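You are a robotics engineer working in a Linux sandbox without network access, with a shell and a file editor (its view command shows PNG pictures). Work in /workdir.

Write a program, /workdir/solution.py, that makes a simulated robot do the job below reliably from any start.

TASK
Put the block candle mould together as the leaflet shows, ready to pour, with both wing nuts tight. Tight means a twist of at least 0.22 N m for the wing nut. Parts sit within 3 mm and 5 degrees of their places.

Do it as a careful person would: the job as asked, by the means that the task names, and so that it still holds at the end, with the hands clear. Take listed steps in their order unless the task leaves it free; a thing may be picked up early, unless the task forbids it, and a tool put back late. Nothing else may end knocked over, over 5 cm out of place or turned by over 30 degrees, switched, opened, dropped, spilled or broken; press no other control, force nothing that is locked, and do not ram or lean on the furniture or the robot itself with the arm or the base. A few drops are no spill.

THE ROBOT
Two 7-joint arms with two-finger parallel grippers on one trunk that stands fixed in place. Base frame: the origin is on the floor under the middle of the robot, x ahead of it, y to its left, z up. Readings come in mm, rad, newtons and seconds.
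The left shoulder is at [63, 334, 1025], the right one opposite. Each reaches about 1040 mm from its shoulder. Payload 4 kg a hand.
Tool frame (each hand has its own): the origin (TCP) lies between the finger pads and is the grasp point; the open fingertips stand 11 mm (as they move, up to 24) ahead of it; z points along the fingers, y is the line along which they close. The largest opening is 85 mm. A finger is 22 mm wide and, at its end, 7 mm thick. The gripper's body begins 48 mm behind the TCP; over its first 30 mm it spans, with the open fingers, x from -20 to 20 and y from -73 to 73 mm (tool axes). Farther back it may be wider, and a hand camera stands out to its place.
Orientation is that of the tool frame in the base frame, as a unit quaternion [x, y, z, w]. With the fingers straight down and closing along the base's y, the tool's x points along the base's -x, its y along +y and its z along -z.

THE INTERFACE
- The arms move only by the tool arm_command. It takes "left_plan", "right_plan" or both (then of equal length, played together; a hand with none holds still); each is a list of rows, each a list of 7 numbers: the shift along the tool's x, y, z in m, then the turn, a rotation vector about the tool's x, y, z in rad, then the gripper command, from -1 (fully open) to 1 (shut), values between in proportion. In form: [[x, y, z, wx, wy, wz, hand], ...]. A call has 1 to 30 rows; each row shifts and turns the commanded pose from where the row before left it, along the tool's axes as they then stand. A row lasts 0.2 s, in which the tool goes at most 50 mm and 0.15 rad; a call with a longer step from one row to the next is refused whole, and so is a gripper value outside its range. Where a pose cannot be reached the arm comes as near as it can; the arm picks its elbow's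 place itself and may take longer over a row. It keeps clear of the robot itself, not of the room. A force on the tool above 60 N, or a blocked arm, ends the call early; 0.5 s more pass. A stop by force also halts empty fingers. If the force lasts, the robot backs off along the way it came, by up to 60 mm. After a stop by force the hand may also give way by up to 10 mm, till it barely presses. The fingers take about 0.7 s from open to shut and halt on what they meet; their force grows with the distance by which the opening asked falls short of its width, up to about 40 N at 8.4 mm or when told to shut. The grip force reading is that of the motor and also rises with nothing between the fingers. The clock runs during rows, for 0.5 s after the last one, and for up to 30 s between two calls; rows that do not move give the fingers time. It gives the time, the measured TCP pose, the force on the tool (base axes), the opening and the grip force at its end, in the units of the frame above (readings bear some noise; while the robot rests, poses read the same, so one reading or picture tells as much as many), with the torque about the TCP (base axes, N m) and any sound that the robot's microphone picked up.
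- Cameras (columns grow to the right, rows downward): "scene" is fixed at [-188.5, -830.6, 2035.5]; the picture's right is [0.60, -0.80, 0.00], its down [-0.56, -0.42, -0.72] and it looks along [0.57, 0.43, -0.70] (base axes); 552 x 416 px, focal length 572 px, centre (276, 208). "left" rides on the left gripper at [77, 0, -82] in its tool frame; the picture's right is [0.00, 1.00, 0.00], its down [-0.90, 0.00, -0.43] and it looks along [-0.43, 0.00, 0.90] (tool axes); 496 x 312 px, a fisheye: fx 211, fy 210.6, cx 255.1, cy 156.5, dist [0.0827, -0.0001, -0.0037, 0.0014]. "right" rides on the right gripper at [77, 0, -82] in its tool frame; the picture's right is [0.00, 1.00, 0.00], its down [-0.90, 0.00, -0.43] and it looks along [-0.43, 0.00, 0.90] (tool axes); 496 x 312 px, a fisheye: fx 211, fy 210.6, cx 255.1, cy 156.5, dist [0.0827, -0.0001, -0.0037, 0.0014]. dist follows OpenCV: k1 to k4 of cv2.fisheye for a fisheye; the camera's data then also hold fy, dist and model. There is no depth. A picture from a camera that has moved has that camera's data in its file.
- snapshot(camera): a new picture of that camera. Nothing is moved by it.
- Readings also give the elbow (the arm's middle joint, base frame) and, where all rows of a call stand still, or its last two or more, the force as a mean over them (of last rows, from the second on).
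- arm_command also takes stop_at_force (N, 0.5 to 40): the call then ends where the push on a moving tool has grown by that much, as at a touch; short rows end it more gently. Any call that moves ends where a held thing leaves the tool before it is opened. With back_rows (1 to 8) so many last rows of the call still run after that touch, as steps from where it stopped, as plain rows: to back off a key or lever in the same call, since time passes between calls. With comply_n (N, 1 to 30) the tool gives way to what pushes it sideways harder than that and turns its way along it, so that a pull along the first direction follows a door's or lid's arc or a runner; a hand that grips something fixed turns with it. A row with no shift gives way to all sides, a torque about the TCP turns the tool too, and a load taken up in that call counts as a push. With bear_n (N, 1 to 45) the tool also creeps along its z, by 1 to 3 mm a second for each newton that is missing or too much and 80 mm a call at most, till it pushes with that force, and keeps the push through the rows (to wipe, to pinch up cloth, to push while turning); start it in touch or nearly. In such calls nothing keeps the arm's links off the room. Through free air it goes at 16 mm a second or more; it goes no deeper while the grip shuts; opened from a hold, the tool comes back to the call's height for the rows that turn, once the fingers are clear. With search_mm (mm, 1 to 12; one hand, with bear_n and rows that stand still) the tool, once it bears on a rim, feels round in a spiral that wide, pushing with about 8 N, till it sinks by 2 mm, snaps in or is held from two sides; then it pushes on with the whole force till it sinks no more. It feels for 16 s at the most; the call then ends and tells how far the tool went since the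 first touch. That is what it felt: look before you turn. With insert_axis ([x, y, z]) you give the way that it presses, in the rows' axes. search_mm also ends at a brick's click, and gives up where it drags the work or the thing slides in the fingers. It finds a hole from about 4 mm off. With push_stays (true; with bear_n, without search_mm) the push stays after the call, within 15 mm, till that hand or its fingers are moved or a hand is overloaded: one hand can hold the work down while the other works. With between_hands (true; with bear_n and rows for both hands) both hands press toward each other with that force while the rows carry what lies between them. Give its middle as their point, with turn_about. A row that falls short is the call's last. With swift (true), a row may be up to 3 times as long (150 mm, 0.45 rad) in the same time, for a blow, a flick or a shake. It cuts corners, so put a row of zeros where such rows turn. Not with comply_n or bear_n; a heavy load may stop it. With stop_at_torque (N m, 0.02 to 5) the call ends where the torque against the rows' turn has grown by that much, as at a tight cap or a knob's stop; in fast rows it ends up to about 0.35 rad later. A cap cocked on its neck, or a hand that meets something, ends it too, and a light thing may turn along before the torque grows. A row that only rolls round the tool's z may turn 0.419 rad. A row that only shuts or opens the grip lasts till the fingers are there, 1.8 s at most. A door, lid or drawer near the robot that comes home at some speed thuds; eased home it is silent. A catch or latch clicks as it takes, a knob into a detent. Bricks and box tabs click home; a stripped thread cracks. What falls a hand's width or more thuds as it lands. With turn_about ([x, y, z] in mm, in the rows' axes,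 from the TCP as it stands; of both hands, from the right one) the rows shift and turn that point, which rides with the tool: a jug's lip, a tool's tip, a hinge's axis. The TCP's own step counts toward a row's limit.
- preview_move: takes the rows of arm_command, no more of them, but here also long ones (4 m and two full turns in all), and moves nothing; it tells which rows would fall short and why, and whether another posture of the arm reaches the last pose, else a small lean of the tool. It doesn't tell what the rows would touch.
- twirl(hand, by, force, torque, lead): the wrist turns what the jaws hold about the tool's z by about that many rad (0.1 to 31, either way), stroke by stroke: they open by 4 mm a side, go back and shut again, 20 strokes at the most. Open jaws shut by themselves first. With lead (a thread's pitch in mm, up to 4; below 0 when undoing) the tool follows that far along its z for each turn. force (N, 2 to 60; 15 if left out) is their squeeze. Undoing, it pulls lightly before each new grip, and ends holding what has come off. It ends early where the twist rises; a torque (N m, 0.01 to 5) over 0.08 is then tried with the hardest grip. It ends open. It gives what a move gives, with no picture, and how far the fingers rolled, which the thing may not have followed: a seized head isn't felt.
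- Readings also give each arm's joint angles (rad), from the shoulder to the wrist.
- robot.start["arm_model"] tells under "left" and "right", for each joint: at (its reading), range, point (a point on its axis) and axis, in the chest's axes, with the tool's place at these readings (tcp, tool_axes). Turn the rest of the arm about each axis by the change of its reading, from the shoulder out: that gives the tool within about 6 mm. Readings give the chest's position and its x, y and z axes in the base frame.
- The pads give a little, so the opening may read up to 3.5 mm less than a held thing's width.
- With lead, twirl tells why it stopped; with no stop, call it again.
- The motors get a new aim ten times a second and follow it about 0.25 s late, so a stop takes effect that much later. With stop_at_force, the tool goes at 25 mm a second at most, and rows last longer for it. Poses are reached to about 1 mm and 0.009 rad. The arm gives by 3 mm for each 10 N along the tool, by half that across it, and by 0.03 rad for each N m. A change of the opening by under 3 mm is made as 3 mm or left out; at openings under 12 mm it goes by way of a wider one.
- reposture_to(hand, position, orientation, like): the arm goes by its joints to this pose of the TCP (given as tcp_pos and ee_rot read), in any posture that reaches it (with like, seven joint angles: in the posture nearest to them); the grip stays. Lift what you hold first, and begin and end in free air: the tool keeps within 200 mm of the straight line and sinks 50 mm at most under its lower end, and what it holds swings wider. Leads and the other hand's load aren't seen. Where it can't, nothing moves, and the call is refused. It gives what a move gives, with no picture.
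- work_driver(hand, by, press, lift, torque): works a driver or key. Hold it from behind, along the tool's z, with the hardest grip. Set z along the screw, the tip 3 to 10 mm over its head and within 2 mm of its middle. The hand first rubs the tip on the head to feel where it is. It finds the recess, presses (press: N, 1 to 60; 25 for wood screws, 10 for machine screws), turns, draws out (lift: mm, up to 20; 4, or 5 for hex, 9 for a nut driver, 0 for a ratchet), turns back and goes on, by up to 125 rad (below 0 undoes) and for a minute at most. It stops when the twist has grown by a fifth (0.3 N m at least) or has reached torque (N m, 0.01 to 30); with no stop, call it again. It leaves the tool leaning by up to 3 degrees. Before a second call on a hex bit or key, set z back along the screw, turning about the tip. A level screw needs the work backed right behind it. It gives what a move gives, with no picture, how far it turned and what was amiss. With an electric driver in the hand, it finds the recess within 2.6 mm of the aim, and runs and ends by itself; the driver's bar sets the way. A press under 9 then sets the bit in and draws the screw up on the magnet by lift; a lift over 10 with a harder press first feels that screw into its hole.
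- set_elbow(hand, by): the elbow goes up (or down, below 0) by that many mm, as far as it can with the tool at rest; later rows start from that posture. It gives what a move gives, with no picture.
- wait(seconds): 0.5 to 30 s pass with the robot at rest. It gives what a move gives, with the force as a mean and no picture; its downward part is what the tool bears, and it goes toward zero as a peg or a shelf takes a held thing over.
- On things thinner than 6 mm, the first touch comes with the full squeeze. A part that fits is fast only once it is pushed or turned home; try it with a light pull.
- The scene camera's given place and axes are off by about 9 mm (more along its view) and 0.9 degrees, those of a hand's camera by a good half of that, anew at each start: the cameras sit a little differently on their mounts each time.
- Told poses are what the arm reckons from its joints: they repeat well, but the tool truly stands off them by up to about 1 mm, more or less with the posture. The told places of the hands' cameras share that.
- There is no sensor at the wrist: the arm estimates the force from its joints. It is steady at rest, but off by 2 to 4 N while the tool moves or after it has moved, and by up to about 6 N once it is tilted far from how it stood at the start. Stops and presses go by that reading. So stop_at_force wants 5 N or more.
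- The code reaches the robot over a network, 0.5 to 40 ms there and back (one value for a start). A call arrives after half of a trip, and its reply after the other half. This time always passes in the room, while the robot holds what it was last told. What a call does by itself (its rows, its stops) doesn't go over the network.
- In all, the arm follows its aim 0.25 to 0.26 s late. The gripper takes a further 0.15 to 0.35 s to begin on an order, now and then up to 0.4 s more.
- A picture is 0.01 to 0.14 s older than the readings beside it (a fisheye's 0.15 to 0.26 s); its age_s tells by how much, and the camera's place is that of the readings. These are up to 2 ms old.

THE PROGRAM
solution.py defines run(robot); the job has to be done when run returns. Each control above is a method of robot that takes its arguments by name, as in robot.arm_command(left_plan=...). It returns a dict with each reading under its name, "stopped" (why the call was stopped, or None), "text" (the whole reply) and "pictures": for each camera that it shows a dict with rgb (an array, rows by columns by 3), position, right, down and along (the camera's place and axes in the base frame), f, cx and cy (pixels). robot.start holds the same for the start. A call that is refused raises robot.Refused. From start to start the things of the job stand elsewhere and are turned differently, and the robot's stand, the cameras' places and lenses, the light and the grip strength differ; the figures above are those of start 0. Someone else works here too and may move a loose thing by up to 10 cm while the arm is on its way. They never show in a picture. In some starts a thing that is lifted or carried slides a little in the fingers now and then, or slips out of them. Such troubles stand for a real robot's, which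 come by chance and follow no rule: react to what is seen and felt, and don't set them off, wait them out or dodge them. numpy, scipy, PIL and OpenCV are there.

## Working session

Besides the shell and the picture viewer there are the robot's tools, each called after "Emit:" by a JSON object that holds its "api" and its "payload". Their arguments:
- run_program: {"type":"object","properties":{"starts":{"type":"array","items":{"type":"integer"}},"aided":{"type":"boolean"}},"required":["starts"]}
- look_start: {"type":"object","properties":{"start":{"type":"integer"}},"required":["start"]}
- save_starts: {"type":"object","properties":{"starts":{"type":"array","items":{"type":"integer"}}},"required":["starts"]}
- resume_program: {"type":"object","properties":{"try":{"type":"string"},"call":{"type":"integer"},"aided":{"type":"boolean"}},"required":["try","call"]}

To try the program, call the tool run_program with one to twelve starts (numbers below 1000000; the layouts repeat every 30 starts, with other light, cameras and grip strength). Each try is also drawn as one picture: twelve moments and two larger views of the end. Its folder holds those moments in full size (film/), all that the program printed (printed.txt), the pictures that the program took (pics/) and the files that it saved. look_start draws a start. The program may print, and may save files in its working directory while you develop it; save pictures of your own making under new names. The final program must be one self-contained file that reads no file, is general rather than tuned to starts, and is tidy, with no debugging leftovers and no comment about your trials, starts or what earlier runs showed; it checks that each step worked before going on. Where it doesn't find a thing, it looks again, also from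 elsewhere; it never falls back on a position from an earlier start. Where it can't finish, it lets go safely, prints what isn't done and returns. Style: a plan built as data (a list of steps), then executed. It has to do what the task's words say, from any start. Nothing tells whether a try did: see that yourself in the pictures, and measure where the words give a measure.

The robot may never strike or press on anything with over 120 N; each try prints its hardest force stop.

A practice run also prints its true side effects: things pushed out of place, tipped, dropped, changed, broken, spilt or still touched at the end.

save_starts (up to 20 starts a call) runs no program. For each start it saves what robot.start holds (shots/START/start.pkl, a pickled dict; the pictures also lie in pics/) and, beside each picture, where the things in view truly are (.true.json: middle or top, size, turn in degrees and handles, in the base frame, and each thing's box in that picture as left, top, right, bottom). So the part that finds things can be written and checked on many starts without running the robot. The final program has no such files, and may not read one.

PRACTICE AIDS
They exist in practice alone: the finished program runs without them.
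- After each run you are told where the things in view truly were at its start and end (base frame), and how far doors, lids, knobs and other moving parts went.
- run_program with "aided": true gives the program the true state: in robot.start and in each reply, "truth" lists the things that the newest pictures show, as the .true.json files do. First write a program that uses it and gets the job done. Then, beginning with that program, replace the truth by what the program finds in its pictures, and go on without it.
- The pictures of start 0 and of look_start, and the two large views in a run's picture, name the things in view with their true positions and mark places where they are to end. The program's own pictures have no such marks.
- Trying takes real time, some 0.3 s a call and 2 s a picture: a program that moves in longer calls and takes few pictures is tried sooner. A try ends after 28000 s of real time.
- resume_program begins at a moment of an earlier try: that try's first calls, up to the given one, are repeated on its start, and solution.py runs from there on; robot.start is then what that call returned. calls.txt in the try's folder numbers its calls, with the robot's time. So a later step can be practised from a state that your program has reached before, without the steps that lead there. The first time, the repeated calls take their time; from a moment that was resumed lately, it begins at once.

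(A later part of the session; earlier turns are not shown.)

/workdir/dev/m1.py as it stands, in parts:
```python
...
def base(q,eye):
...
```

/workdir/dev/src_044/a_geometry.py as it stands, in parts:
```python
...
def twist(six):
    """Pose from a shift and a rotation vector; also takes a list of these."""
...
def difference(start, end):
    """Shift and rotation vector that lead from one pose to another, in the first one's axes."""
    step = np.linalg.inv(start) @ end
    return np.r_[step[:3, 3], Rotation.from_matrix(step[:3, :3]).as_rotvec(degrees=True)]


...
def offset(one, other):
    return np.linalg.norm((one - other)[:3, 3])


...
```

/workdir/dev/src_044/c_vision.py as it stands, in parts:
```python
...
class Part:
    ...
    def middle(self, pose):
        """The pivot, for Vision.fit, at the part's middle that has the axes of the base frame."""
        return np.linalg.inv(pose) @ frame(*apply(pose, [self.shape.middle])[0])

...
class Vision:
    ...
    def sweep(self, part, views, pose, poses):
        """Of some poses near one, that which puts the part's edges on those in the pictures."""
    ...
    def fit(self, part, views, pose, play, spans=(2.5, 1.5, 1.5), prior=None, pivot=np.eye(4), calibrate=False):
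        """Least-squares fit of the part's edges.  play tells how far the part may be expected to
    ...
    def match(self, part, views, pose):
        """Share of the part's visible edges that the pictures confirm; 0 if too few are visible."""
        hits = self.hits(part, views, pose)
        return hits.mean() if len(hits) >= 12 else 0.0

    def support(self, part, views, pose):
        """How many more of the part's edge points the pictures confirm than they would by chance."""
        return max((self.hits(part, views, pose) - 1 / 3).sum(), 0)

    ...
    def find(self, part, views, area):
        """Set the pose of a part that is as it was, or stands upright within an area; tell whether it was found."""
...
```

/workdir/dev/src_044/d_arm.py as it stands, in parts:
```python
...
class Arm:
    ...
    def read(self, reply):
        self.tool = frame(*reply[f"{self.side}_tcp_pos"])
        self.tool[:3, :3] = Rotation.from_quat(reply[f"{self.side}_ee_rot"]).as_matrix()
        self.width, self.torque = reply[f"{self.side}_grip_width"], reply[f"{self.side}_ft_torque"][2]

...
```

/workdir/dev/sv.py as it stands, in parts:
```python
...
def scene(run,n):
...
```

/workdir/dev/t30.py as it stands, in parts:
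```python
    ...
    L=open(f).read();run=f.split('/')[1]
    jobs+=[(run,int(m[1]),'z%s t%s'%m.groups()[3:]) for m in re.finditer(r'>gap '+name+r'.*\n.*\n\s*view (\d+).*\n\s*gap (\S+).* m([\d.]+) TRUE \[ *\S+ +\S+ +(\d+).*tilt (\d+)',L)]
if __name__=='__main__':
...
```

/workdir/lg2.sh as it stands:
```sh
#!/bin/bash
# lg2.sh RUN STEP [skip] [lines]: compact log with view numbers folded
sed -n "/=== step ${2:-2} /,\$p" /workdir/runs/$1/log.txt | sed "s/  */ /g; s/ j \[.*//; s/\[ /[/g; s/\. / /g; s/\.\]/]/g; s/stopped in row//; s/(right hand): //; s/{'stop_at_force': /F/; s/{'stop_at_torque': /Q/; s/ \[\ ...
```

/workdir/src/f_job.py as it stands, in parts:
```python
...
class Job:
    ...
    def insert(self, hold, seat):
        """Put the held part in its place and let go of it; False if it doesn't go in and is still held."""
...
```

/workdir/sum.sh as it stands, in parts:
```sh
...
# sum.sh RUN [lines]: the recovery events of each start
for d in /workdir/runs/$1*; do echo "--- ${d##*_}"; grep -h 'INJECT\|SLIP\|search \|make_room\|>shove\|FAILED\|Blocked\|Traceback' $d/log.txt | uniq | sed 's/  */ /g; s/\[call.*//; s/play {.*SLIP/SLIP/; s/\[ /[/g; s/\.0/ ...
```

```bash
cd /workdir && ./lg2.sh 045_start61 3 1 40; echo ......; ./lg2.sh 045_start63 3 1 45; echo ......; ./lg2.sh 045_start83 4 1 36; cat dev/sv.py
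```

```text
 === step 3 call 86 t146.8
 >put half
 >take half w2.8 at(21.6, 0) lean10 c7.3
 v19 >locate half
 at [668.64 35.86 900 -99.6 0 ] TRUE [667.47 37.03 900 -100 ] tilt 0
 v20 = True [668.09 36.03 900 -99.13 0 ] w 2.7 TRUE [667.47 37.03 900 -100 ] tilt 0
 >aim half w2.8 at(21.6, 0) lean10 c7.3
 v21 load True [614.88 -230.83 1055.63 -79.17 0.32] m0.79 inhand [21.28 -2.6 97.84] TRUE [614.28 -230.01 1055 -79 ] tilt 0
 INJECT half moved [-53 -267 156]
 !! Slipped injected
 !! Slipped injected
 >let_go half 0
 >locate half
 v22 v23 v24 v25 v26 v27 search half m0.34 [620 -183] [608 -185.1 958.8] tilt 156 [([609.0, -205.0, 956.0], 57), ([672.0, 144.0, 945.0], 0)]
 v28 v29 v30 search half m0.00 [608 -199] [([609.0, -205.0, 956.0], 57), ([672.0, 144.0, 945.0], 0)]
 v31 v32 v33 search half m0.00 [760 -415] [([609.0, -205.0, 956.0], 57), ([672.0, 144.0, 945.0], 0)]
 v34 v35 v36 v37 v38 v39 v40 v41 search half m0.00 [610 -192] [([609.0, -205.0, 956.0], 57), ([672.0, 144.0, 945.0], 0)]
 v42 v43 v44 search half m0.00 [870 -556] [([609.0, -205.0, 956.0], 57), ([672.0, 144.0, 945.0], 0)]
 v45 v46 v47 search half m0.00 [834 -532] [([609.0, -205.0, 956.0], 57), ([672.0, 144.0, 945.0], 0)]
 v48 v49 v50 v51 v52 v53 v54 v55 v56 v57 search half m0.41 [906 -268] [965.2 -257 1055.1] tilt 73 [([609.0, -205.0, 956.0], 57), ([672.0, 144.0, 945.0], 0)]
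 v58 v59 v60 search half m0.41 [906 -340] [961.5 -334.9 1054 ] tilt 83 [([609.0, -205.0, 956.0], 57), ([672.0, 144.0, 945.0], 0)]
 v61 v62 v63 search half m0.00 [862 -304] [([609.0, -205.0, 956.0], 57), ([672.0, 144.0, 945.0], 0)]
 !! Trouble the half can't be found
 !! Trouble the half can't be found
 FAILED 3 the half can't be found
 === step 4 call 233 t357.0
 >put half
 >take half w2.8 at(21.6, 0) lean35 c9.2
 v64 >locate half
 at [672.25 128.29 900 90.05 0 ] TRUE [672.25 129.75 900 91 ] tilt 0
 v65 = True [672.89 128.43 900 90.23 0 ] w 2.7 TRUE [672.25 129.75 900 91 ] tilt 0
 >aim half w2.8 at(21.6, 0) lean35 c9.2
 v66 load True [611.31 -214.98 1052.86 100.78 0.4 ] m0.77 inhand [21.74 7.69 108.42] TRUE [610.72 -213.99 1056 101 ] tilt 0
 play F10} [600.8 -196.3 1079.8] yaw10 w 2.7  10 the forc
 >aim half w2.8 at(21.6, 0) lean35 c9.2
 v67 load True [610.25 -214 1054.4 100.7 0.14] m0.74 inhand [21.77 7.7 108.36] TRUE [609.47 -214.03 1057 100 ] tilt 0
 play F10} [600.1 -195.5 1068.7] yaw10 w 2.7  11 the forc
 >aim half w2.8 at(21.6, 0) lean35 c9.2
 v68 load True [610.23 -214.25 1054.35 100.63 0.28] m0.79 inhand [21.74 6.99 108.74] TRUE [609.47 -214.03 1058 100 ] tilt 1
 play F10} [601 -196.4 1067.7] yaw10 w 2.7  11 the forc
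......
 === step 3 call 242 t371.0
 >put half
 >take half w2.8 at(21.6, 0) lean10 c6.6
 v55 >locate half
 at [648.87 77.88 900 -61.04 0 ] TRUE [649.09 78.46 900 -61 ] tilt 0
 v56 = True [648.91 78.12 900 -60.83 0 ] w 2.9 TRUE [649.09 78.46 900 -61 ] tilt 0
 >aim half w2.8 at(21.6, 0) lean10 c6.6
 v57 load True [644.44 -248.08 1055.79 -89.66 0.06] m0.77 inhand [21.21 -2.73 96.43] TRUE [643.75 -248.75 1055 -89 ] tilt 0
 v58 load True [646.79 -248.8 942.72 -89.64 0.05] m0.82 inhand [21.21 -2.79 96.09] TRUE [646.75 -248.75 942 -89 ] tilt 0
 >lower half w2.8 at(21.6, 0) lean10 c6.6
 INJECT half moved [-2 -327 43]
 sunk 0.0
 !! Slipped injected
 >seated half w2.8 at(21.6, 0) lean10 c6.6
 >gap half w2.8 at(21.6, 0) lean10 c6.6
 v59 v60 gap inf [-1.32 -0.53 0.17 -0.01 0.26 -0.98] [645.16 -238.84 920.17 -90.39 0.26] m0.21 TRUE [646 -206.75 920 -90 ] tilt 55
 >locate half
 v61 v62 v63 v64 v65 v66 search half m0.00 [763 -423] [([646.0, -221.0, 958.0], 55), ([662.0, 150.0, 945.0], 0)]
 v67 v68 v69 search half m0.00 [659 -203] [([646.0, -221.0, 958.0], 55), ([662.0, 150.0, 945.0], 0)]
 v70 v71 v72 search half m0.00 [767 -247] [([646.0, -221.0, 958.0], 55), ([662.0, 150.0, 945.0], 0)]
 v73 v74 v75 v76 v77 v78 v79 v80 search half m0.36 [866 -552] [860.7 -549.8 948.5] tilt 166 [([646.0, -221.0, 958.0], 55), ([662.0, 150.0, 945.0], 0)]
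 v81 v82 v83 search half m0.38 [822 -528] [855.9 -549.4 942.3] tilt 177 [([646.0, -221.0, 958.0], 55), ([662.0, 150.0, 945.0], 0)]
 v84 v85 v86 search half m0.37 [906 -540] [854.5 -552 934 ] tilt 135 [([646.0, -221.0, 958.0], 55), ([662.0, 150.0, 945.0], 0)]
 v87 v88 v89 v90 v91 v92 v93 v94 v95 v96 search half m0.35 [870 -552] [869.1 -549.7 964.2] tilt 29 [([646.0, -221.0, 958.0], 55), ([662.0, 150.0, 945.0], 0)]
 v97 v98 v99 search half m0.50 [906 -276] [976 -262.2 1056.6] tilt 75 [([646.0, -221.0, 958.0], 55), ([662.0, 150.0, 945.0], 0)]
 v100 v101 v102 search half m0.45 [906 -356] [965.9 -363.6 1058.2] tilt 148 [([646.0, -221.0, 958.0], 55), ([662.0, 150.0, 945.0], 0)]
 at [998.7 -221.86 1048.92 -51.15 74.79] TRUE [646 -206.75 920 -90 ] tilt 55
 >take half w2.8 at(21.6, 0) lean35 c8.8
 v103 >locate half
 at [667.3 136.28 900 115.2 0 ] TRUE [668.02 137.09 900 115 ] tilt 0
 v104 = True [667.1 137.72 900 115.78 0 ] w 2.9 TRUE [668.02 137.09 900 115 ] tilt 0
 >aim half w2.8 at(21.6, 0) lean35 c8.8
 v105 load True [645.53 -231.56 1094.34 90.7 0.3 ] m0.61 inhand [22.68 9.61 109.29] TRUE [646.25 -231.25 1098 91 ] tilt 0
 play F10} [640.7 -211.4 1081.1] yaw-1 w 2.9  13 the forc
 >aim half w2.8 at(21.6, 0) lean35 c8.8
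 v106 load True [647.91 -230.66 1097.05 88.34 0.61] m0.75 inhand [22.69 10.16 109.57] TRUE [647.75 -230.25 1101 89 ] tilt 1
 play F10} [634.8 -211.1 1080.1] yaw1 w 2.9  13 the forc
 >aim half w2.8 at(21.6, 0) lean35 c8.8
 v107 load True [644.59 -231.01 1096.9 90.67 0.66] m0.79 inhand [22.78 10.24 109.53] TRUE [644.25 -231.25 1101 91 ] tilt 0
 play F10} [634.8 -210.7 1068.4] yaw0 w 2.9  14 the forc
 >aim half w2.8 at(21.6, 0) lean35 c8.8
 v108 load True [643.41 -231.17 1095.86 90.52 0.72] m0.77 inhand [22.67 9.23 109.95] TRUE [644.25 -231.25 1100 91 ] tilt 1
 play F10} [637.9 -211 1068.4] yaw-0 w 2.9  14 the forc
 >let_go half 2.9
 >set_down
......
 === step 4 call 177 t272.3
 >put half
 >take half w2.8 at(21.6, 0) lean40 c10.7
 v35 >locate half
 at [633.71 157.72 900 93.38 0 ] TRUE [633.75 157.77 900 93 ] tilt 0
 v36 = True [633.07 157.62 900 92.81 0 ] w 2.9 TRUE [633.75 157.77 900 93 ] tilt 0
 >aim half w2.8 at(21.6, 0) lean40 c10.7
 v37 load True [624.1 -197.24 1055.01 99.92 0.61] m0.53 inhand [21.51 9.48 103.27] TRUE [623.47 -198.03 1055 100 ] tilt 0
 v38 load True [622.2 -196.45 942.38 99.93 0.4 ] m0.81 inhand [21.42 9.92 102.98] TRUE [621.47 -197.03 942 100 ] tilt 1
 >lower half w2.8 at(21.6, 0) lean40 c10.7
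 INJECT half moved [-11 -354 42]
 sunk 0.0
 !! Slipped injected
 >seated half w2.8 at(21.6, 0) lean40 c10.7
 >gap half w2.8 at(21.6, 0) lean40 c10.7
 v39 v40 gap inf [-0.78 -0.01 -2.04 0.9 -0.51 0.17] [625.5 -205.6 917.96 100.27 1.03] m0.47 TRUE [625.72 -209.99 921 101 ] tilt 17
 >locate half
 v41 v42 v43 v44 v45 v46 search half m0.42 [626 -210] [630.4 -223.5 1005.2] tilt 61 [([628.0, -228.0, 967.0], 12), ([623.0, -196.0, 968.0], 17)]
 v47 v48 v49 search half m0.48 [642 -246] [631.1 -213.3 996.2] tilt 32 [([628.0, -228.0, 967.0], 12), ([623.0, -196.0, 968.0], 17)]
 v50 v51 v52 search half m0.42 [630 -166] [633.7 -219.2 1003.5] tilt 149 [([628.0, -228.0, 967.0], 12), ([623.0, -196.0, 968.0], 17)]
 v53 v54 v55 v56 v57 v58 v59 v60 search half m0.43 [870 -552] [855.1 -553.4 935.6] tilt 134 [([628.0, -228.0, 967.0], 12), ([623.0, -196.0, 968.0], 17)]
 v61 v62 v63 search half m0.41 [834 -528] [841.1 -559.2 951.7] tilt 116 [([628.0, -228.0, 967.0], 12), ([623.0, -196.0, 968.0], 17)]
 v64 v65 v66 search half m0.44 [906 -592] [861.6 -549.5 948.9] tilt 167 [([628.0, -228.0, 967.0], 12), ([623.0, -196.0, 968.0], 17)]
 v67 v68 v69 v70 v71 v72 v73 v74 v75 v76 search half m0.37 [866 -552] [860.1 -550.3 960.7] tilt 10 [([628.0, -228.0, 967.0], 12), ([623.0, -196.0, 968.0], 17)]
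 v77 v78 v79 search half m0.45 [906 -592] [860.1 -549.5 951.1] tilt 167 [([628.0, -228.0, 967.0], 12), ([623.0, -196.0, 968.0], 17)]
 v80 v81 v82 search half m0.40 [818 -532] [854.5 -552 937.7] tilt 138 [([628.0, -228.0, 967.0], 12), ([623.0, -196.0, 968.0], 17)]
 !! Trouble the half can't be found
 !! Trouble the half can't be found
 FAILED 4 the half can't be found
 === step 5 call 335 t506.1
 >put wide band
 >take wide band w61.6 at(0, -7) lean40 c2.9
 v83 >locate wide band
 at [567.67 -49.04 900 -97.33 0 ] TRUE [567 -49 900 -97] tilt 0
 v84 = True [567.98 -49.13 900 -96.76 0 ] w 61.9 TRUE [567 -49 900 -97] tilt 0
 >aim wide band w61.6 at(0, -7) lean40 c2.9
"""show saved views with overlays: sv.py run n1 n2 ... [-p names] [-f zoom] [-s w,h] [-raw]"""
import sys;sys.path.insert(0,'/workdir/dev')
from off import *
def scene(run,n):
    v=loadview(f'/workdir/runs/{run}/v{int(n):03d}.pkl');K=kit();parts=[]
    for name,pose,held,sh in v.d['parts']:
        p=[k for k in K if k.name==name][0];K.remove(p);p.pose,p.held=pose,held
        tints=tuple(t and globals()[t] for t in sh['tints']) if 'tints' in sh else p.shape.tints
        if 'tints' not in sh and name=='base':
            left=[q[0] for q in v.d['parts']]
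            for st in PLAN[2:]:
                if len(st)>2 and len(tints)<len(sh['solids']): tints+=[k for k in kit() if k.name==st[2]][0].shape.tints
        if 'tints' in sh or name!='pin': p.shape=replace(p.shape,edges=sh['edges'],solids=sh['solids'],tints=tints[:len(sh['solids'])])
        parts.append(p)
    V=Vision(parts);V.mount=v.d['mount'];return V,v
if __name__=='__main__':
    a=sys.argv[1:];opt={}
    for k in ('-p','-f','-s','-c','-n'):
        if k in a: i=a.index(k);opt[k]=a[i+1];del a[i:i+2]
    raw='-raw' in a;a=[x for x in a if x!='-raw'];ims=[];run=a[0]
    for n in a[1:]:
        if '_' in n: run=n;continue
        V,v=scene(run,n);f=float(opt.get('-f',1));size=eval(opt.get('-s','496,312'))
        items=[(p,p.pose) for nm in opt.get('-p','').split(',') if nm for p in V.parts if p.name.startswith(nm) and p.pose is not None]
        items.sort(key=lambda i:(not i[0].held,np.hypot(*(i[1]-v.tool)[:2,3])))
        c=eval(opt['-c']) if '-c' in opt else None
        if items and c is None:
            px=V.pixels(v,*items[0],items[0][0].shape.edges);c=(px.min(0)+px.max(0))/2
        ims.append(draw(V,v,[] if raw else items,f,size,c if c is not None else (248,156),f'{run[-6:]}:{n}'))
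    cv2.imwrite('/workdir/view/a.png',grid(ims,int(opt.get('-n',max(1,int(1500//ims[0].shape[1]))))))
```

```bash
cd /workdir && export OMP_NUM_THREADS=1 OPENBLAS_NUM_THREADS=1 && python3 dev/sv.py 045_start61 25 26 27 045_start63 59 60 69 045_start83 39 40 46 -raw; cat dev/off.py | head -60
```

```text
"""offline access to the program's modules"""
import glob,pickle,sys,types,numpy as np,cv2
np.set_printoptions(suppress=True,precision=2,linewidth=200)
code=''.join(open(f).read() for f in sorted(glob.glob('/workdir/src/[a-y]_*.py')))
S=types.ModuleType('sol');sys.modules['sol']=S;exec(compile(code,'sol','exec'),S.__dict__)
globals().update({k:v for k,v in S.__dict__.items() if not k.startswith('__')})
def loadview(f):
    d=pickle.load(open(f,'rb'));T=np.eye(4);T[:3,:3]=d['R'];T[:3,3]=d['p'];v=View(d['pic'],T,d['w']);v.truth=d.get('truth');v.name=f;v.d=d;return v
def gam(im,g=.75): return (255*(np.clip(im,0,255)/255.)**g).astype(np.uint8)
def grid(ims,n):
    ims=list(ims)
    while len(ims)%n: ims.append(np.zeros_like(ims[0]))
    return np.vstack([np.hstack(ims[i:i+n]) for i in range(0,len(ims),n)])
def draw(V,v,items,f=4,size=(100,100),centre=None,txt=''):
    """items: (part,pose) pairs"""
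    im=gam(cv2.resize(v.image[...,::-1],None,fx=f,fy=f,interpolation=cv2.INTER_CUBIC));c=None
    for k,(part,pose) in enumerate(items):
        P,n=V.visible_edges(v,part,pose);uv=v.project(apply(V.from_camera(v,part,pose),P))
        if c is None: a=v.project(apply(V.from_camera(v,part,pose),part.shape.edges[:,:3]));c=(a.min(0)+a.max(0))/2
        for p in uv: cv2.circle(im,tuple(np.int32(np.round(((p+.5)*f-.5)*16))),18,[(0,255,0),(0,0,255),(255,0,255),(255,255,0)][k%4],-1,cv2.LINE_AA,4)
    if centre is not None: c=centre
    x=int(np.clip(c[0]-size[0]/2,0,496-size[0]));y=int(np.clip(c[1]-size[1]/2,0,312-size[1]))
    im=im[int(y*f):int(y*f)+int(size[1]*f),int(x*f):int(x*f)+int(size[0]*f)].copy();cv2.putText(im,txt,(4,16),0,.5,(0,255,255),1,cv2.LINE_AA);return im

def tpose(t):
    n=t['name'];P=frame(t['centre'][0],t['centre'][1],t['foot_top_z'][0],t['yaw'])
    if 'half' in n: P=P@frame(-14.25)
    if 'leaflet' in n: P=P@frame(0,-96)
    return P
def truths(views):
    T={}
    for v in views:
        for t in v.truth:
            if 'yaw' not in t: continue
            L=T.setdefault(t['name'],[])
            if not any(np.hypot(*(np.array(t['centre'][:2])-u['centre'][:2]))<15 for u in L): L.append(t)
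    return T
def err(part,pose,T,name):
    ds=[difference(tpose(t),pose) for t in T[name]];d=min(ds,key=lambda d:np.hypot(*d[:2]))
    if part.shape.period: 
        t=T[name][int(np.argmin([np.hypot(*d[:2]) for d in ds]))];a=wrapped(heading(pose)-t['yaw'],part.shape.period)
    else: a=0
    return np.r_[d[:3],a]
```

View /workdir/view/a.png

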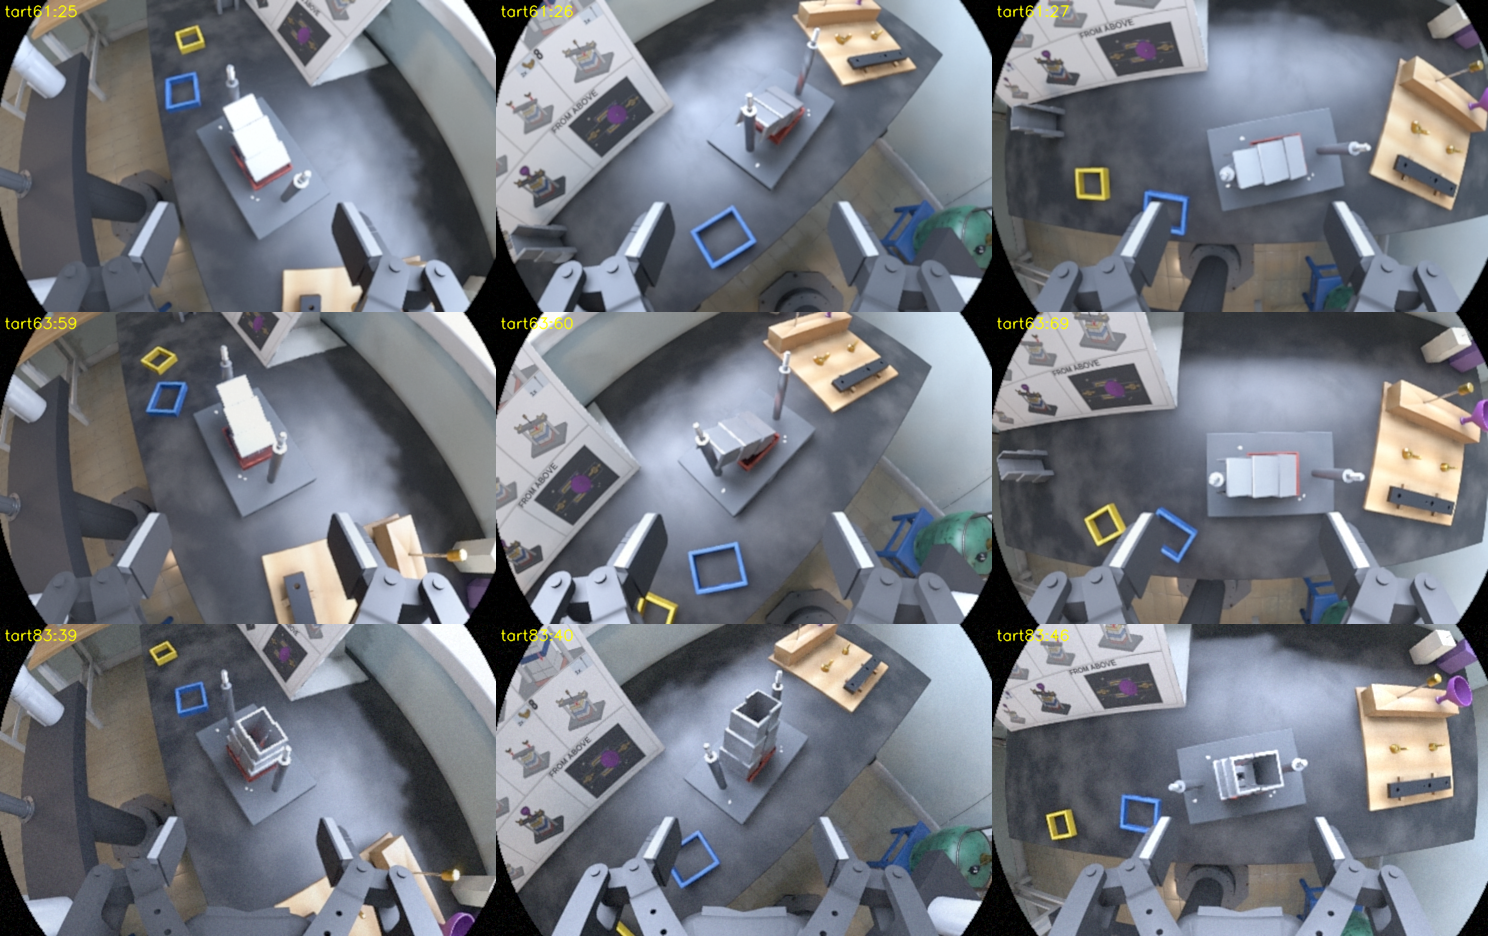

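```bash
cd /workdir && grep -H "SLIP" runs/0[234]*/log.txt | sed 's/runs\///; s/\/log.txt//; s/  */ /g' | sed -E 's/: play (\{[^}]*\}) .*(SLIP.*)/ \1 \2/' | cut -c1-120 | head -70; ls runs | wc -l
```

```text
025_start10 {} SLIP half moved [-1. -0. 89.]
025_start10 {} SLIP half moved [-1. 1. 58.]
025_start18 {} SLIP nut moved [ -1. 1. 129.]
025_start5 {} SLIP bridge moved [ 11. 217. 102.]
025_start6 {} SLIP seal moved [ -0. -2. 100.]
025_start8 {} SLIP half moved [ -13. -292. 66.]
029_start23 {} SLIP seal moved [-5. -2. 70.]
029_start23 {} SLIP half moved [ -17. -260. 30.]
029_start5 {} SLIP nut moved [ 0. 0. 58.]
030_start11 {} SLIP bridge moved [ 1. 0. 97.]
030_start19 {} SLIP pin moved [-0. -0. 52.]
030_start22 {} SLIP nut moved [ -0. 1. 146.]
030_start22 {} SLIP nut moved [-1. 0. 78.]
030_start9 {} SLIP half moved [-1. -0. 51.]
031_start18 {'stop_at_force': 10} SLIP half moved [ -23. -361. 43.]
031_start29 {} SLIP half moved [ 0. -1. 78.]
032_start1 {} SLIP pin moved [ -1. -1. 121.]
032_start11 {} SLIP pin moved [ 0. 2. 59.]
034_start39 {} SLIP pin moved [-59. 12. 135.]
034_start43 {} SLIP bridge moved [-1. -1. 54.]
034_start43 {} SLIP bridge moved [-0. -1. 59.]
034_start59 {} SLIP half moved [ 1. -0. 137.]
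037_start59 {} SLIP half moved [-0. -1. 59.]
038_start44 {} SLIP half moved [-6. -4. 53.]
042_start216 {} SLIP funnel moved [-66. 255. 126.]
042_start224 {} SLIP half moved [ 0. -1. 50.]
168
```

```bash
cd /workdir && ./lg2.sh 045_start66 5 1 50; echo; ./lg2.sh 045_start61 6 1 30; echo;  ./lg2.sh 045_start63 5 1 24
```

```text
 === step 5 call 186 t297.2
 >put wide band
 >take wide band w61.6 at(0, -7) lean40 c2.6
 v36 >locate wide band
 at [567.15 -75.57 900 -79.92 0 ] TRUE [566 -76 900 -80] tilt 0
 v37 = True [567.56 -75.42 900 -79.98 0 ] w 62.1 TRUE [566 -76 900 -80] tilt 0
 >aim wide band w61.6 at(0, -7) lean40 c2.6
 v38 load True [626.26 -223.5 1056.54 -89.33 0.16] m0.95 inhand [-0.28 -13.01 21.63] TRUE [625 -223 1055 -89] tilt 0
 play F10} [613.5 -222.8 1033.4] yaw1 w 62.1  7 
 >aim wide band w61.6 at(0, -7) lean40 c2.6
 v39 load True [625.62 -222.23 1056.56 -89.1 0.35] m0.94 inhand [-0.27 -13.03 21.43] TRUE [624 -222 1055 -89] tilt 0
 INJECT wide band moved [58 -147 157]
 !! Slipped injected
 !! Slipped injected
 >let_go wide band 0
 >locate wide band
 v40 v41 v42 v43 v44 v45 search wide band m0.38 [616 -204] [622.5 -199.3 1015.6] tilt 71 [([624.0, -199.0, 993.0], 70)]
 v46 v47 v48 search wide band m0.41 [664 -216] [629.9 -210.8 1046.9] tilt 87 [([624.0, -199.0, 993.0], 70)]
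 v49 v50 v51 search wide band m0.61 [596 -212] [624.9 -198.6 994.4] tilt 69 [([624.0, -199.0, 993.0], 70)]
 at [625.46 -205.14 991.94 69.99 69.11] TRUE [624 -199 961 -89] tilt 70
 v52 >locate wide band
 at [629.11 -204.97 991.94 70.16 69.11] TRUE [624 -199 961 -89] tilt 70
 >make_room
 >take wide band w51.6 at(0, 0) lean40 c14.0
 v53 >locate wide band
 at [626.24 -203.15 991.94 77.43 69.11] TRUE [624 -199 961 -89] tilt 70
 = False [626.24 -203.15 991.94 77.43 69.11] w 85.1 TRUE [624 -199 961 -89] tilt 70
 v54 >locate wide band
 at [625.57 -205.08 991.94 70.87 69.11] TRUE [624 -199 961 -89] tilt 70
 >make_room
 >take wide band w51.6 at(0, 0) lean40 c14.0
 v55 >locate wide band
 at [628.66 -203.25 991.94 78.5 69.11] TRUE [624 -199 961 -89] tilt 70
 v56 = True [629.07 -203.51 991.94 79.22 69.11] w 54.1 TRUE [624 -199 961 -89] tilt 70
 >set_down
 play F6} [596.8 -59 931.5] yaw1 w 54.1  6 
 >locate wide band
 v57 v58 v59 v60 v61 v62 search wide band m0.85 [605 -61] [605.3 -60.5 907 ] tilt 0 [([604.0, -60.0, 907.0], 0)]
 at [605.3 -60.47 900 6.81 0 ] TRUE [604 -60 900 -173] tilt 0
 >take wide band w61.6 at(0, -7) lean40 c4.7
 v63 >locate wide band
 at [606.05 -60.29 900 -173.11 0 ] TRUE [604 -60 900 -173] tilt 0
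 v64 = True [604.75 -60.97 900 -173.07 0 ] w 61.6 TRUE [604 -60 900 -173] tilt 0
 >aim wide band w61.6 at(0, -7) lean40 c4.7
 v65 load True [626.1 -220.44 1055.23 -89.05 3.68] m0.95 inhand [-0.41 -15 22.96] TRUE [625 -220 1051 -89] tilt 4
 play F10} [612.1 -220.7 1035.6] yaw0 w 61.6  7 
 >aim wide band w61.6 at(0, -7) lean40 c4.7
 v66 load True [626.88 -223 1054.38 -89.63 0.23] m0.94 inhand [-0.37 -15.03 22.99] TRUE [625 -223 1052 -90] tilt 0
 play F10} [611.9 -226 1034.8] yaw1 w 61.6  7 
 >aim wide band w61.6 at(0, -7) lean40 c4.7

 === step 6 call 1103 t1815.3
 >put narrow band
 >take narrow band w55.6 at(0, -7) lean40 c0.8
 v248 >locate narrow band
 at [573.32 57.32 900 -89.29 0 ] TRUE [573 58 900 -89] tilt 0
 = False [573.32 57.32 900 -89.29 0 ] w 84.8 TRUE [573 58 900 -89] tilt 0
 >take narrow band w55.6 at(0, -7) lean40 c0.8
 v249 >locate narrow band
 at [573.3 57.89 900 -87.72 0 ] TRUE [573 58 900 -89] tilt 0
 v250 = True [572.85 57.58 900 -88.46 0 ] w 55.9 TRUE [573 58 900 -89] tilt 0
 >aim narrow band w55.6 at(0, -7) lean40 c0.8
 v251 load True [612.62 -222.87 1055.43 -79.5 0.19] m0.81 inhand [-0.11 -14.06 23.21] TRUE [612 -222 1054 -80] tilt 0
 >locate base
 v252 INJECT narrow band moved [-54 -218 219]
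 !! Slipped injected
 !! Slipped injected
 !! Slipped injected
 !! Slipped injected
 >let_go narrow band 0
 >locate narrow band
 v253 v254 v255 v256 v257 v258 search narrow band m0.71 [540 -286] [539.4 -284.5 917.5] tilt 18 [([539.0, -284.0, 915.0], 164)]
 at [541.59 -284.25 910.87 -55.49 17.99] TRUE [539 -284 900 -55] tilt 164
 v259 >locate narrow band
 at [541.76 -283.93 910.87 -55.46 17.99] TRUE [539 -284 900 -55] tilt 164
 >make_room
 >take narrow band w55.6 at(0, -7) lean4 c5.3
 v260 >locate narrow band
 at [541.76 -283.55 910.87 -55.43 17.99] TRUE [539 -284 900 -55] tilt 164
 v261 = True [542 -283.71 910.87 -55.75 17.99] w 55.9 TRUE [539 -284 900 -55] tilt 164
 >set_down

 === step 5 call 695 t1050.4
 >put wide band
 >take wide band w61.6 at(0, -7) lean40 c3.5
 v189 >locate wide band
 at [560.41 -97.17 900 -122.89 0 ] TRUE [561 -98 900 -123] tilt 0
 v190 = True [559.95 -97.81 900 -123.17 0 ] w 61.6 TRUE [561 -98 900 -123] tilt 0
 >aim wide band w61.6 at(0, -7) lean40 c3.5
 v191 load True [644.75 -240.79 1099.76 -89.69 0.3 ] m0.90 inhand [-0.36 -12.82 20.96] TRUE [646 -241 1099 -90] tilt 0
 >locate base
 INJECT wide band moved [85 -143 200]
 !! Slipped injected
 !! Slipped injected
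 !! Slipped injected
 !! Slipped injected
 >let_go wide band 0
 >locate wide band
 v192 v193 v194 v195 v196 v197 search wide band m0.84 [527 -290] [527.5 -289.7 907 ] tilt 0 [([528.0, -290.0, 907.0], 180)]
 at [527.52 -289.74 900 -80.18 0 ] TRUE [528 -290 900 -80] tilt 180
 >take wide band w51.6 at(0, 0) lean20 c13.7
 v198 >locate wide band
 at [528.09 -290.32 900 -80.46 0 ] TRUE [528 -290 900 -80] tilt 180
 v199 = True [527.39 -289.92 900 -80.15 0 ] w 51.7 TRUE [528 -290 900 -80] tilt 180
 >aim wide band w51.6 at(0, 0) lean20 c13.7
 v200 load True [645.22 -238.63 1098.77 90.52 0.53] m0.80 inhand [-4.63 0.51 23.6 ] TRUE [645 -239 1098 90] tilt 179
```

```bash
cd /workdir && for r in 025_start8 029_start23 031_start18; do echo "### $r"; grep -A14 "SLIP half moved \[ *-[12]" runs/$r/log.txt | tail -15 | sed 's/  */ /g; s/ j \[.*//' | grep -v "^ view" | cut -c1-200; done; ./lg2.sh 045_start66 4 1 32; ./lg2.sh 045_start76 3 1 2; grep -c "INJECT half" runs/*/log.txt | grep -v ":0"
```

```text
### 025_start8
 play {} [ 624.9 -247.6 1072.4] yaw3 f [1.6, -1.3, 0.9] T 0.02 w 0.0 stopped in row 4 (right hand): the held [] SLIP half moved [ -13. -292. 66.]
 !! Slipped the part slipped out of the fingers
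 >recover [call 166 t224.9]
 >locate half [call 169 t228.4]
### 029_start23
 play {} [ 623.7 -228.5 1036.4] yaw11 f [-2.4, 1.8, 4.4] T 0.1 w 0.0 stopped in row 1 (right hand): the held [] SLIP half moved [ -17. -260. 30.]
 !! Slipped the part slipped out of the fingers
 = True
 >gap half w2.8 at(21.6, 0) lean25 c6.9 [call 180 t259.1]
 gap 1.5 [-0.41 -1.22 0.66 -0.32 0.29 -0.03] [ 623.6 -205.41 920.66 -79.99 0.43] m0.73 TRUE [ 623.53 -204.97 920. -80. ] tilt 0
 >press_half half w2.8 at(21.6, 0) lean25 c6.9 [call 187 t270.4]
 >press [call 187 t270.4]
 = True
 = True
 >gap half w2.8 at(21.6, 0) lean25 c6.9 [call 194 t283.6]
 gap 1.6 [-0.62 -1.13 0.78 -0.4 0.54 -0.11] [ 623.47 -205.67 920.78 -79.99 0.67] m0.69 TRUE [ 624.53 -204.97 920. -80. ] tilt 0
### 031_start18
 play {'stop_at_force': 10} [ 634.7 -214.6 1056. ] yaw19 f [-1.4, 1.3, -2.0] T -0.17 w 0.0 stopped in row 11 (right hand): the held [] SLIP half moved [ -23. -361. 43.]
 !! Slipped the part slipped out of the fingers
 !! Slipped the part slipped out of the fingers
 >let_go half 0
 >locate half [call 197 t311.8]
 search half m0.00 [ 813. -344.] [([708.0, -11.0, 942.0], 60), ([661.0, -259.0, 962.0], 46)]
 === step 4 call 139 t223.2
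 >put half
 >take half w2.8 at(21.6, 0) lean40 c11.3
 v28 >locate half
 at [557.01 150.01 900 75.29 0 ] TRUE [556.31 149.24 900 75 ] tilt 0
 v29 = True [557.25 149.94 900 75.93 0 ] w 2.9 TRUE [556.31 149.24 900 75 ] tilt 0
 >aim half w2.8 at(21.6, 0) lean40 c11.3
 v30 load True [626.16 -214.39 1055.59 90.65 0.23] m0.89 inhand [21.57 9.13 104.8 ] TRUE [625.25 -214.25 1056 91 ] tilt 0
 v31 load True [623.93 -213.88 942.14 90.6 0.42] m0.84 inhand [21.68 9.09 104.81] TRUE [623.25 -214.25 943 91 ] tilt 0
 >lower half w2.8 at(21.6, 0) lean40 c11.3
 INJECT half moved [67 -364 42]
 sunk 0.0
 !! Slipped injected
 >seated half w2.8 at(21.6, 0) lean40 c11.3
 >gap half w2.8 at(21.6, 0) lean40 c11.3
 v32 v33 gap 5.4 [4.26 -0.55 0.46 0.31 -4.61 1.44] [626.79 -218.66 920.46 92.15 4.62] m0.64 TRUE [625.5 -221.24 924 92 ] tilt 10
 >press_half half w2.8 at(21.6, 0) lean40 c11.3
 >press
 >gap half w2.8 at(21.6, 0) lean40 c11.3
 v34 v35 gap 2.9 [1.55 0.02 -0.45 0.6 -2.58 0.89] [626.45 -221.45 919.55 91.55 2.65] m0.56 TRUE [624.5 -223.24 923 92 ] tilt 12
 === step 5 call 186 t297.2
 >put wide band
 >take wide band w61.6 at(0, -7) lean40 c2.6
 v36 >locate wide band
 at [567.15 -75.57 900 -79.92 0 ] TRUE [566 -76 900 -80] tilt 0
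 v37 = True [567.56 -75.42 900 -79.98 0 ] w 62.1 TRUE [566 -76 900 -80] tilt 0
 >aim wide band w61.6 at(0, -7) lean40 c2.6
 v38 load True [626.26 -223.5 1056.54 -89.33 0.16] m0.95 inhand [-0.28 -13.01 21.63] TRUE [625 -223 1055 -89] tilt 0
 play F10} [613.5 -222.8 1033.4] yaw1 w 62.1  7 
 >aim wide band w61.6 at(0, -7) lean40 c2.6
 v39 load True [625.62 -222.23 1056.56 -89.1 0.35] m0.94 inhand [-0.27 -13.03 21.43] TRUE [624 -222 1055 -89] tilt 0
 INJECT wide band moved [58 -147 157]
 === step 3 call 165 t262.9
 >put half
runs/031_start0/log.txt:1
runs/031_start1/log.txt:1
runs/031_start12/log.txt:1
runs/031_start14/log.txt:1
runs/031_start18/log.txt:1
runs/031_start2/log.txt:1
runs/031_start25/log.txt:1
runs/031_start29/log.txt:1
runs/031_start3/log.txt:1
runs/031_start9/log.txt:1
runs/038_start33/log.txt:1
runs/038_start36/log.txt:1
runs/038_start38/log.txt:1
runs/038_start44/log.txt:1
runs/038_start45/log.txt:1
runs/038_start53/log.txt:1
runs/038_start55/log.txt:1
runs/038_start57/log.txt:1
runs/045_start61/log.txt:1
runs/045_start63/log.txt:1
runs/045_start66/log.txt:1
runs/045_start83/log.txt:1
runs/045_start87/log.txt:1
```

```bash
cd /workdir && export OMP_NUM_THREADS=1 OPENBLAS_NUM_THREADS=1 && cat src/a_geometry.py | sed -n 1,140p; grep -m3 -A4 ">gap half" runs/042_start210/log.txt | cut -c1-200
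```

```text
"""Put the block candle mould together with the right arm and its hand camera.

Lengths are in mm, angles in degrees, and poses are 4 x 4 matrices.  Every part is
described by a model of its edges and solids.  The models are fitted to the pictures,
both where the parts stand and while they are held, and they also decide which grip
has room.  PLAN, at the end of the file, lists the steps in the leaflet's order.
"""
from contextlib import contextmanager, suppress
from dataclasses import dataclass, replace
from functools import lru_cache
from itertools import product
from typing import Callable, Optional

import cv2
import numpy as np
from scipy.spatial.transform import Rotation

TABLE = 900.0


class Trouble(Exception):
    """A step can't be finished."""


class Slipped(Trouble):
    """The part is no longer in the fingers."""


class Blocked(Trouble):
    """A move didn't get through."""


# ---------------------------------------------------------------------- geometry

def frame(x=0.0, y=0.0, z=0.0, yaw=0.0):
    return twist([x, y, z, 0, 0, yaw])


def twist(six):
    """Pose from a shift and a rotation vector; also takes a list of these."""
    six = np.asarray(six, float)
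    pose = np.zeros(six.shape[:-1] + (4, 4))
    pose[..., :3, :3] = Rotation.from_rotvec(six[..., 3:], degrees=True).as_matrix()
    pose[..., :3, 3] = six[..., :3]
    pose[..., 3, 3] = 1
    return pose


def difference(start, end):
    """Shift and rotation vector that lead from one pose to another, in the first one's axes."""
    step = np.linalg.inv(start) @ end
    return np.r_[step[:3, 3], Rotation.from_matrix(step[:3, :3]).as_rotvec(degrees=True)]


def apply(pose, points):
    return np.asarray(points, float) @ np.swapaxes(pose[..., :3, :3], -1, -2) + pose[..., None, :3, 3]


def offset(one, other):
    return np.linalg.norm((one - other)[:3, 3])


def raised(pose, height):
    return frame(z=height) @ pose


def heading(pose):
    return np.degrees(np.arctan2(pose[1, 0], pose[0, 0]))


def tilt(pose):
    return np.degrees(np.arccos(np.clip(pose[2, 2], -1, 1)))


def straightened(pose, point):
    """The pose turned upright about one of its own points."""
    lean = np.cross(pose[:3, 2], (0, 0, 1))
    turn = twist([0, 0, 0, *tilt(pose) * lean / (np.linalg.norm(lean) + 1e-12)])
    centre = frame(*apply(pose, [point])[0])
    return centre @ turn @ np.linalg.inv(centre) @ pose


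def wrapped(angle, period=360):
    return (angle + period / 2) % period - period / 2


def pointing(yaw, lean):
    """Tool with its fingers down, leaning towards the direction yaw, its camera on that side."""
    return frame(yaw=yaw) @ twist([0, 0, 0, 0, -lean, 0]) @ np.diag([1.0, -1.0, -1.0, 1.0])


def box(x0, x1, y0, y1, z0, z1):
    return np.sort(np.array([[x0, y0, z0], [x1, y1, z1]], float), axis=0)


def skin(boxes, spacing):
    """Points on the faces of some boxes."""
    points = []
    for low, high in boxes:
        axes = [np.linspace(a, b, int(np.ceil((b - a) / spacing)) + 1) for a, b in zip(low, high)]
        grid = np.stack(np.meshgrid(*axes), -1).reshape(-1, 3)
        points.append(grid[((grid == low) | (grid == high)).any(1)])
    return np.vstack(points)


def distance(points, boxes, limit=20):
    """Least distance between any of the points and any of the boxes, up to a limit."""
    points = points[((points > boxes.min((0, 1)) - limit) & (points < boxes.max((0, 1)) + limit)).all(1)]
    outside = np.maximum(boxes[:, :1] - points, points - boxes[:, 1:]).clip(0)
    return np.sqrt((outside ** 2).sum(2).min(initial=limit ** 2))


def screened(points, eye, boxes):
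    """Which of the points are hidden from the eye by the boxes."""
    ray = eye - points
    ray[np.abs(ray) < 1e-9] = 1e-9
    a, b = (boxes[:, :1] + 0.15 - points) / ray, (boxes[:, 1:] - 0.15 - points) / ray
    enter, leave = np.minimum(a, b).max(2), np.maximum(a, b).min(2)
    return ((leave > enter.clip(0)) & (enter < 1)).any(0)

     >gap half w2.8 at(21.6, 0) lean10 c7.6  [call 119 t193.6]
       view 23 call 124 [ 572.6 -327.1 1070. ] j [-0.6  0.5 -0.2  1.5 -0.7  1.3  1.8]
       view 24 call 127 [ 527.2 -119.8 1070.9] j [ 1.6  0.7  1.2  1.5  0.1  1.1 -1.3]
       gap 1.2 [ 0.58  0.12  0.77  0.08 -0.57 -0.03] [ 621.98 -207.41  920.77   81.37    0.57] m0.83 
     >press_half half w2.8 at(21.6, 0) lean10 c7.6 [call 127 t207.3]
--
     >gap half w2.8 at(21.6, 0) lean10 c7.6  [call 135 t221.6]
       view 25 call 140 [ 571.9 -327.1 1070.3] j [-0.6  0.5 -0.2  1.5 -0.7  1.3  1.8]
       view 26 call 143 [ 526.1 -119.9 1070.6] j [ 1.5  0.6  1.2  1.5  0.2  1.1 -1.4]
       gap 1.1 [ 0.45  0.19  0.7   0.23 -0.39  0.26] [ 621.98 -207.25  920.7    81.73    0.45] m0.84 
     = True
--
     >gap half w2.8 at(21.6, 0) lean40 c10.7  [call 172 t278.6]
       view 31 call 177 [ 571.4 -327.6 1070.5] j [-0.5  0.4 -0.1  1.5 -0.8  1.3  1.8]
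       view 32 call 180 [ 525.  -120.  1070.1] j [ 1.6  0.7  1.2  1.5  0.1  1.1 -1.3]
       gap 0.6 [ 0.17 -0.5   0.02 -0.5  -0.03  0.22] [ 621.3  -207.73  920.02  -98.44    0.5 ] m0.81 
     >press_half half w2.8 at(21.6, 0) lean40 c10.7 [call 180 t293.1]
```

```bash
cd /workdir && export OMP_NUM_THREADS=1 OPENBLAS_NUM_THREADS=1 && cat > dev/t40.py <<'E'
"""tipped halves: offline check of the seat check. t40.py glob"""
import sys,re,glob,time;sys.path.insert(0,'/workdir/dev')
from sv import *
def cases(run,name):
    L=open(f'/workdir/runs/{run}/log.txt').read().split('\n');out=[]
    for i,l in enumerate(L):
        if f'>gap {name}' in l:
            vs=[]
            for m in L[i+1:i+8]:
                k=re.match(r'\s*view (\d+)',m)
                if k: vs.append(int(k[1]))
                if re.match(r'\s*gap ',m):
                    if len(vs)==2: out.append((vs,m.strip()))
                    break
    return out
def groups():
    return [[(x,0,z+28.5*max(np.sin(np.radians(p)),0),0,p+d,0) for x in np.arange(-4,20,1.5) for z in range(0,11,2) for d in (-2,0,2)] for p in range(-60,31,6)]
for run in sorted(r.split('/')[-2] for g in sys.argv[1:] for r in glob.glob(f'/workdir/runs/{g}/log.txt')):
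    for vs,line in cases(run,'half'):
        V,a=scene(run,vs[0]);b=scene(run,vs[1])[1];views=[a,b];base=V.parts[0]
        part=min((p for p in V.parts if p.name=='half'),key=lambda p:offset(p.pose,base.pose))
        rel=np.linalg.inv(base.pose)@part.pose;t=time.time()
        base.pose=V.fit(base,views,base.pose,(1.5,1.5,0,0,0,1));place=base.pose@rel;opts=[]
        for k,sk in enumerate([[(0,0,z/2,0,0,0) for z in range(40)]]+groups()):
            pose=V.sweep(part,views,place@twist(np.mean(sk,0)) if k else place,place@twist(sk))
            pose=V.fit(part,views,pose,(1,1,1,1,1,2),pivot=part.middle(pose));opts.append((V.match(part,views,pose),V.support(part,views,pose),difference(place,pose),k))
        o=sorted(opts[1:],key=lambda o:-(o[0]-abs(o[2][4])/400));far=[x for x in o if abs(x[2][4])>5 or abs(x[2][0])>4]
        f=lambda o:'m%.2f s%3.0f %s'%(o[0],o[1],np.round(o[2][[0,1,2,3,4]]).astype(int))
        print(run[-9:],vs[0],'up',f(opts[0]),'| best',f(o[0]),'| far',f(far[0]),'|',line[line.find('TRUE'):][-8:] if 'TRUE' in line else '','%.1fs'%(time.time()-t),flush=True)
E
(python3 dev/t40.py '045_start6*' > /tmp/a.txt &  python3 dev/t40.py '045_start[78]*' > /tmp/b.txt; wait); cat /tmp/a.txt /tmp/b.txt
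```

```text
5_start63 59 up m0.21 s  0 [-1 -1  0  0  0] | best m0.69 s128 [  9   0   1   0 -54] | far m0.69 s128 [  9   0   1   0 -54] |  tilt 55 1.1s
5_start66 24 up m0.85 s183 [ 0 -1  1  0  0] | best m0.86 s186 [ 0 -1  1  0  0] | far m0.65 s119 [ 4 -1 -1 -1 -4] | ] tilt 0 1.2s
5_start66 26 up m0.84 s179 [ 0 -1  0  0  0] | best m0.85 s184 [ 0 -1  1  0  0] | far m0.69 s131 [ 4 -1  0  0 -3] | ] tilt 0 1.1s
5_start66 32 up m0.64 s 99 [ 4 -1  0  0 -5] | best m0.76 s150 [  9   0   4   0 -10] | far m0.76 s150 [  9   0   4   0 -10] |  tilt 10 1.1s
5_start66 34 up m0.56 s 66 [ 2  0  0  1 -3] | best m0.84 s176 [ 10   1   4   0 -12] | far m0.84 s176 [ 10   1   4   0 -12] |  tilt 12 1.1s
5_start68 23 up m0.85 s184 [ 0 -1  0  0  0] | best m0.85 s184 [ 0 -1  0  0  0] | far m0.60 s100 [ 9 -1 -1 -1 -8] | ] tilt 0 1.2s
5_start68 25 up m0.84 s178 [ 0 -1  0 -1  0] | best m0.84 s179 [ 0 -1  0 -1  0] | far m0.61 s101 [ 9 -1 -1 -1 -8] | ] tilt 0 1.1s
5_start68 31 up m0.73 s127 [ 0  1  0  1 -1] | best m0.65 s106 [ 5  1 -1  1 -4] | far m0.65 s106 [ 5  1 -1  1 -4] | ] tilt 0 1.2s
5_start68 33 up m0.72 s123 [ 0  1  0  1 -1] | best m0.72 s122 [ 0  1  0  1 -1] | far m0.59 s 86 [ 5  1  0  1 -4] | ] tilt 0 1.4s
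5_start73 33 up m0.53 s 68 [ 0 -1  0 -1  0] | best m0.57 s 88 [ 4  0  0  0 -3] | far m0.57 s 88 [ 4  0  0  0 -3] | ] tilt 0 1.1s
5_start73 35 up m0.55 s 74 [ 0 -1  0  0  0] | best m0.57 s 85 [0 0 2 0 0] | far m0.52 s 71 [ 4  0  0  0 -3] | ] tilt 0 1.1s
5_start73 41 up m0.59 s 89 [-1  1  1  0  0] | best m0.64 s 93 [-1  1 -1  1 -1] | far m0.52 s 63 [ 18   0   3   0 -15] | ] tilt 0 1.1s
5_start73 43 up m0.56 s 80 [-1  0  1  0  0] | best m0.58 s 78 [-1  0 -1  0  0] | far m0.49 s 55 [ 17   0   3   0 -15] | ] tilt 0 1.1s
5_start76 41 up m0.84 s182 [0 0 1 0 0] | best m0.85 s185 [0 0 0 0 0] | far m0.66 s122 [ 8  0 -1 -1 -7] | ] tilt 0 1.1s
5_start76 43 up m0.84 s185 [0 0 1 0 0] | best m0.84 s184 [0 0 1 0 0] | far m0.61 s103 [ 9  0 -1  0 -8] | ] tilt 0 1.2s
5_start76 51 up m0.75 s137 [ 0  0  1  0 -1] | best m0.73 s126 [ 0  0 -1  0 -1] | far m0.64 s101 [-5  1  1  0  4] | ] tilt 0 1.0s
5_start76 53 up m0.74 s131 [ 0  1  1  0 -1] | best m0.71 s121 [ 0  0 -1  0 -1] | far m0.63 s 98 [-5  0  2  0  4] | ] tilt 0 1.2s
5_start83 31 up m0.84 s181 [ 0 -1  0  0  0] | best m0.84 s181 [ 0 -1  0  0  0] | far m0.67 s128 [ 5 -1  0  0 -4] | ] tilt 0 1.3s
5_start83 33 up m0.84 s181 [ 0 -1  0  0  0] | best m0.84 s179 [ 0 -1  0  0  0] | far m0.61 s102 [10 -1 -2 -1 -8] | ] tilt 0 1.2s
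5_start83 39 up m0.47 s 38 [-1  0 -2  1 -1] | best m0.82 s145 [  9   0   1   0 -17] | far m0.82 s145 [  9   0   1   0 -17] |  tilt 17 1.2s
5_start87 202 up m0.38 s 11 [ 0 -1 -1  0  0] | best m0.48 s 37 [12 -2 19  0 19] | far m0.48 s 37 [12 -2 19  0 19] |  tilt 12 1.0s
```

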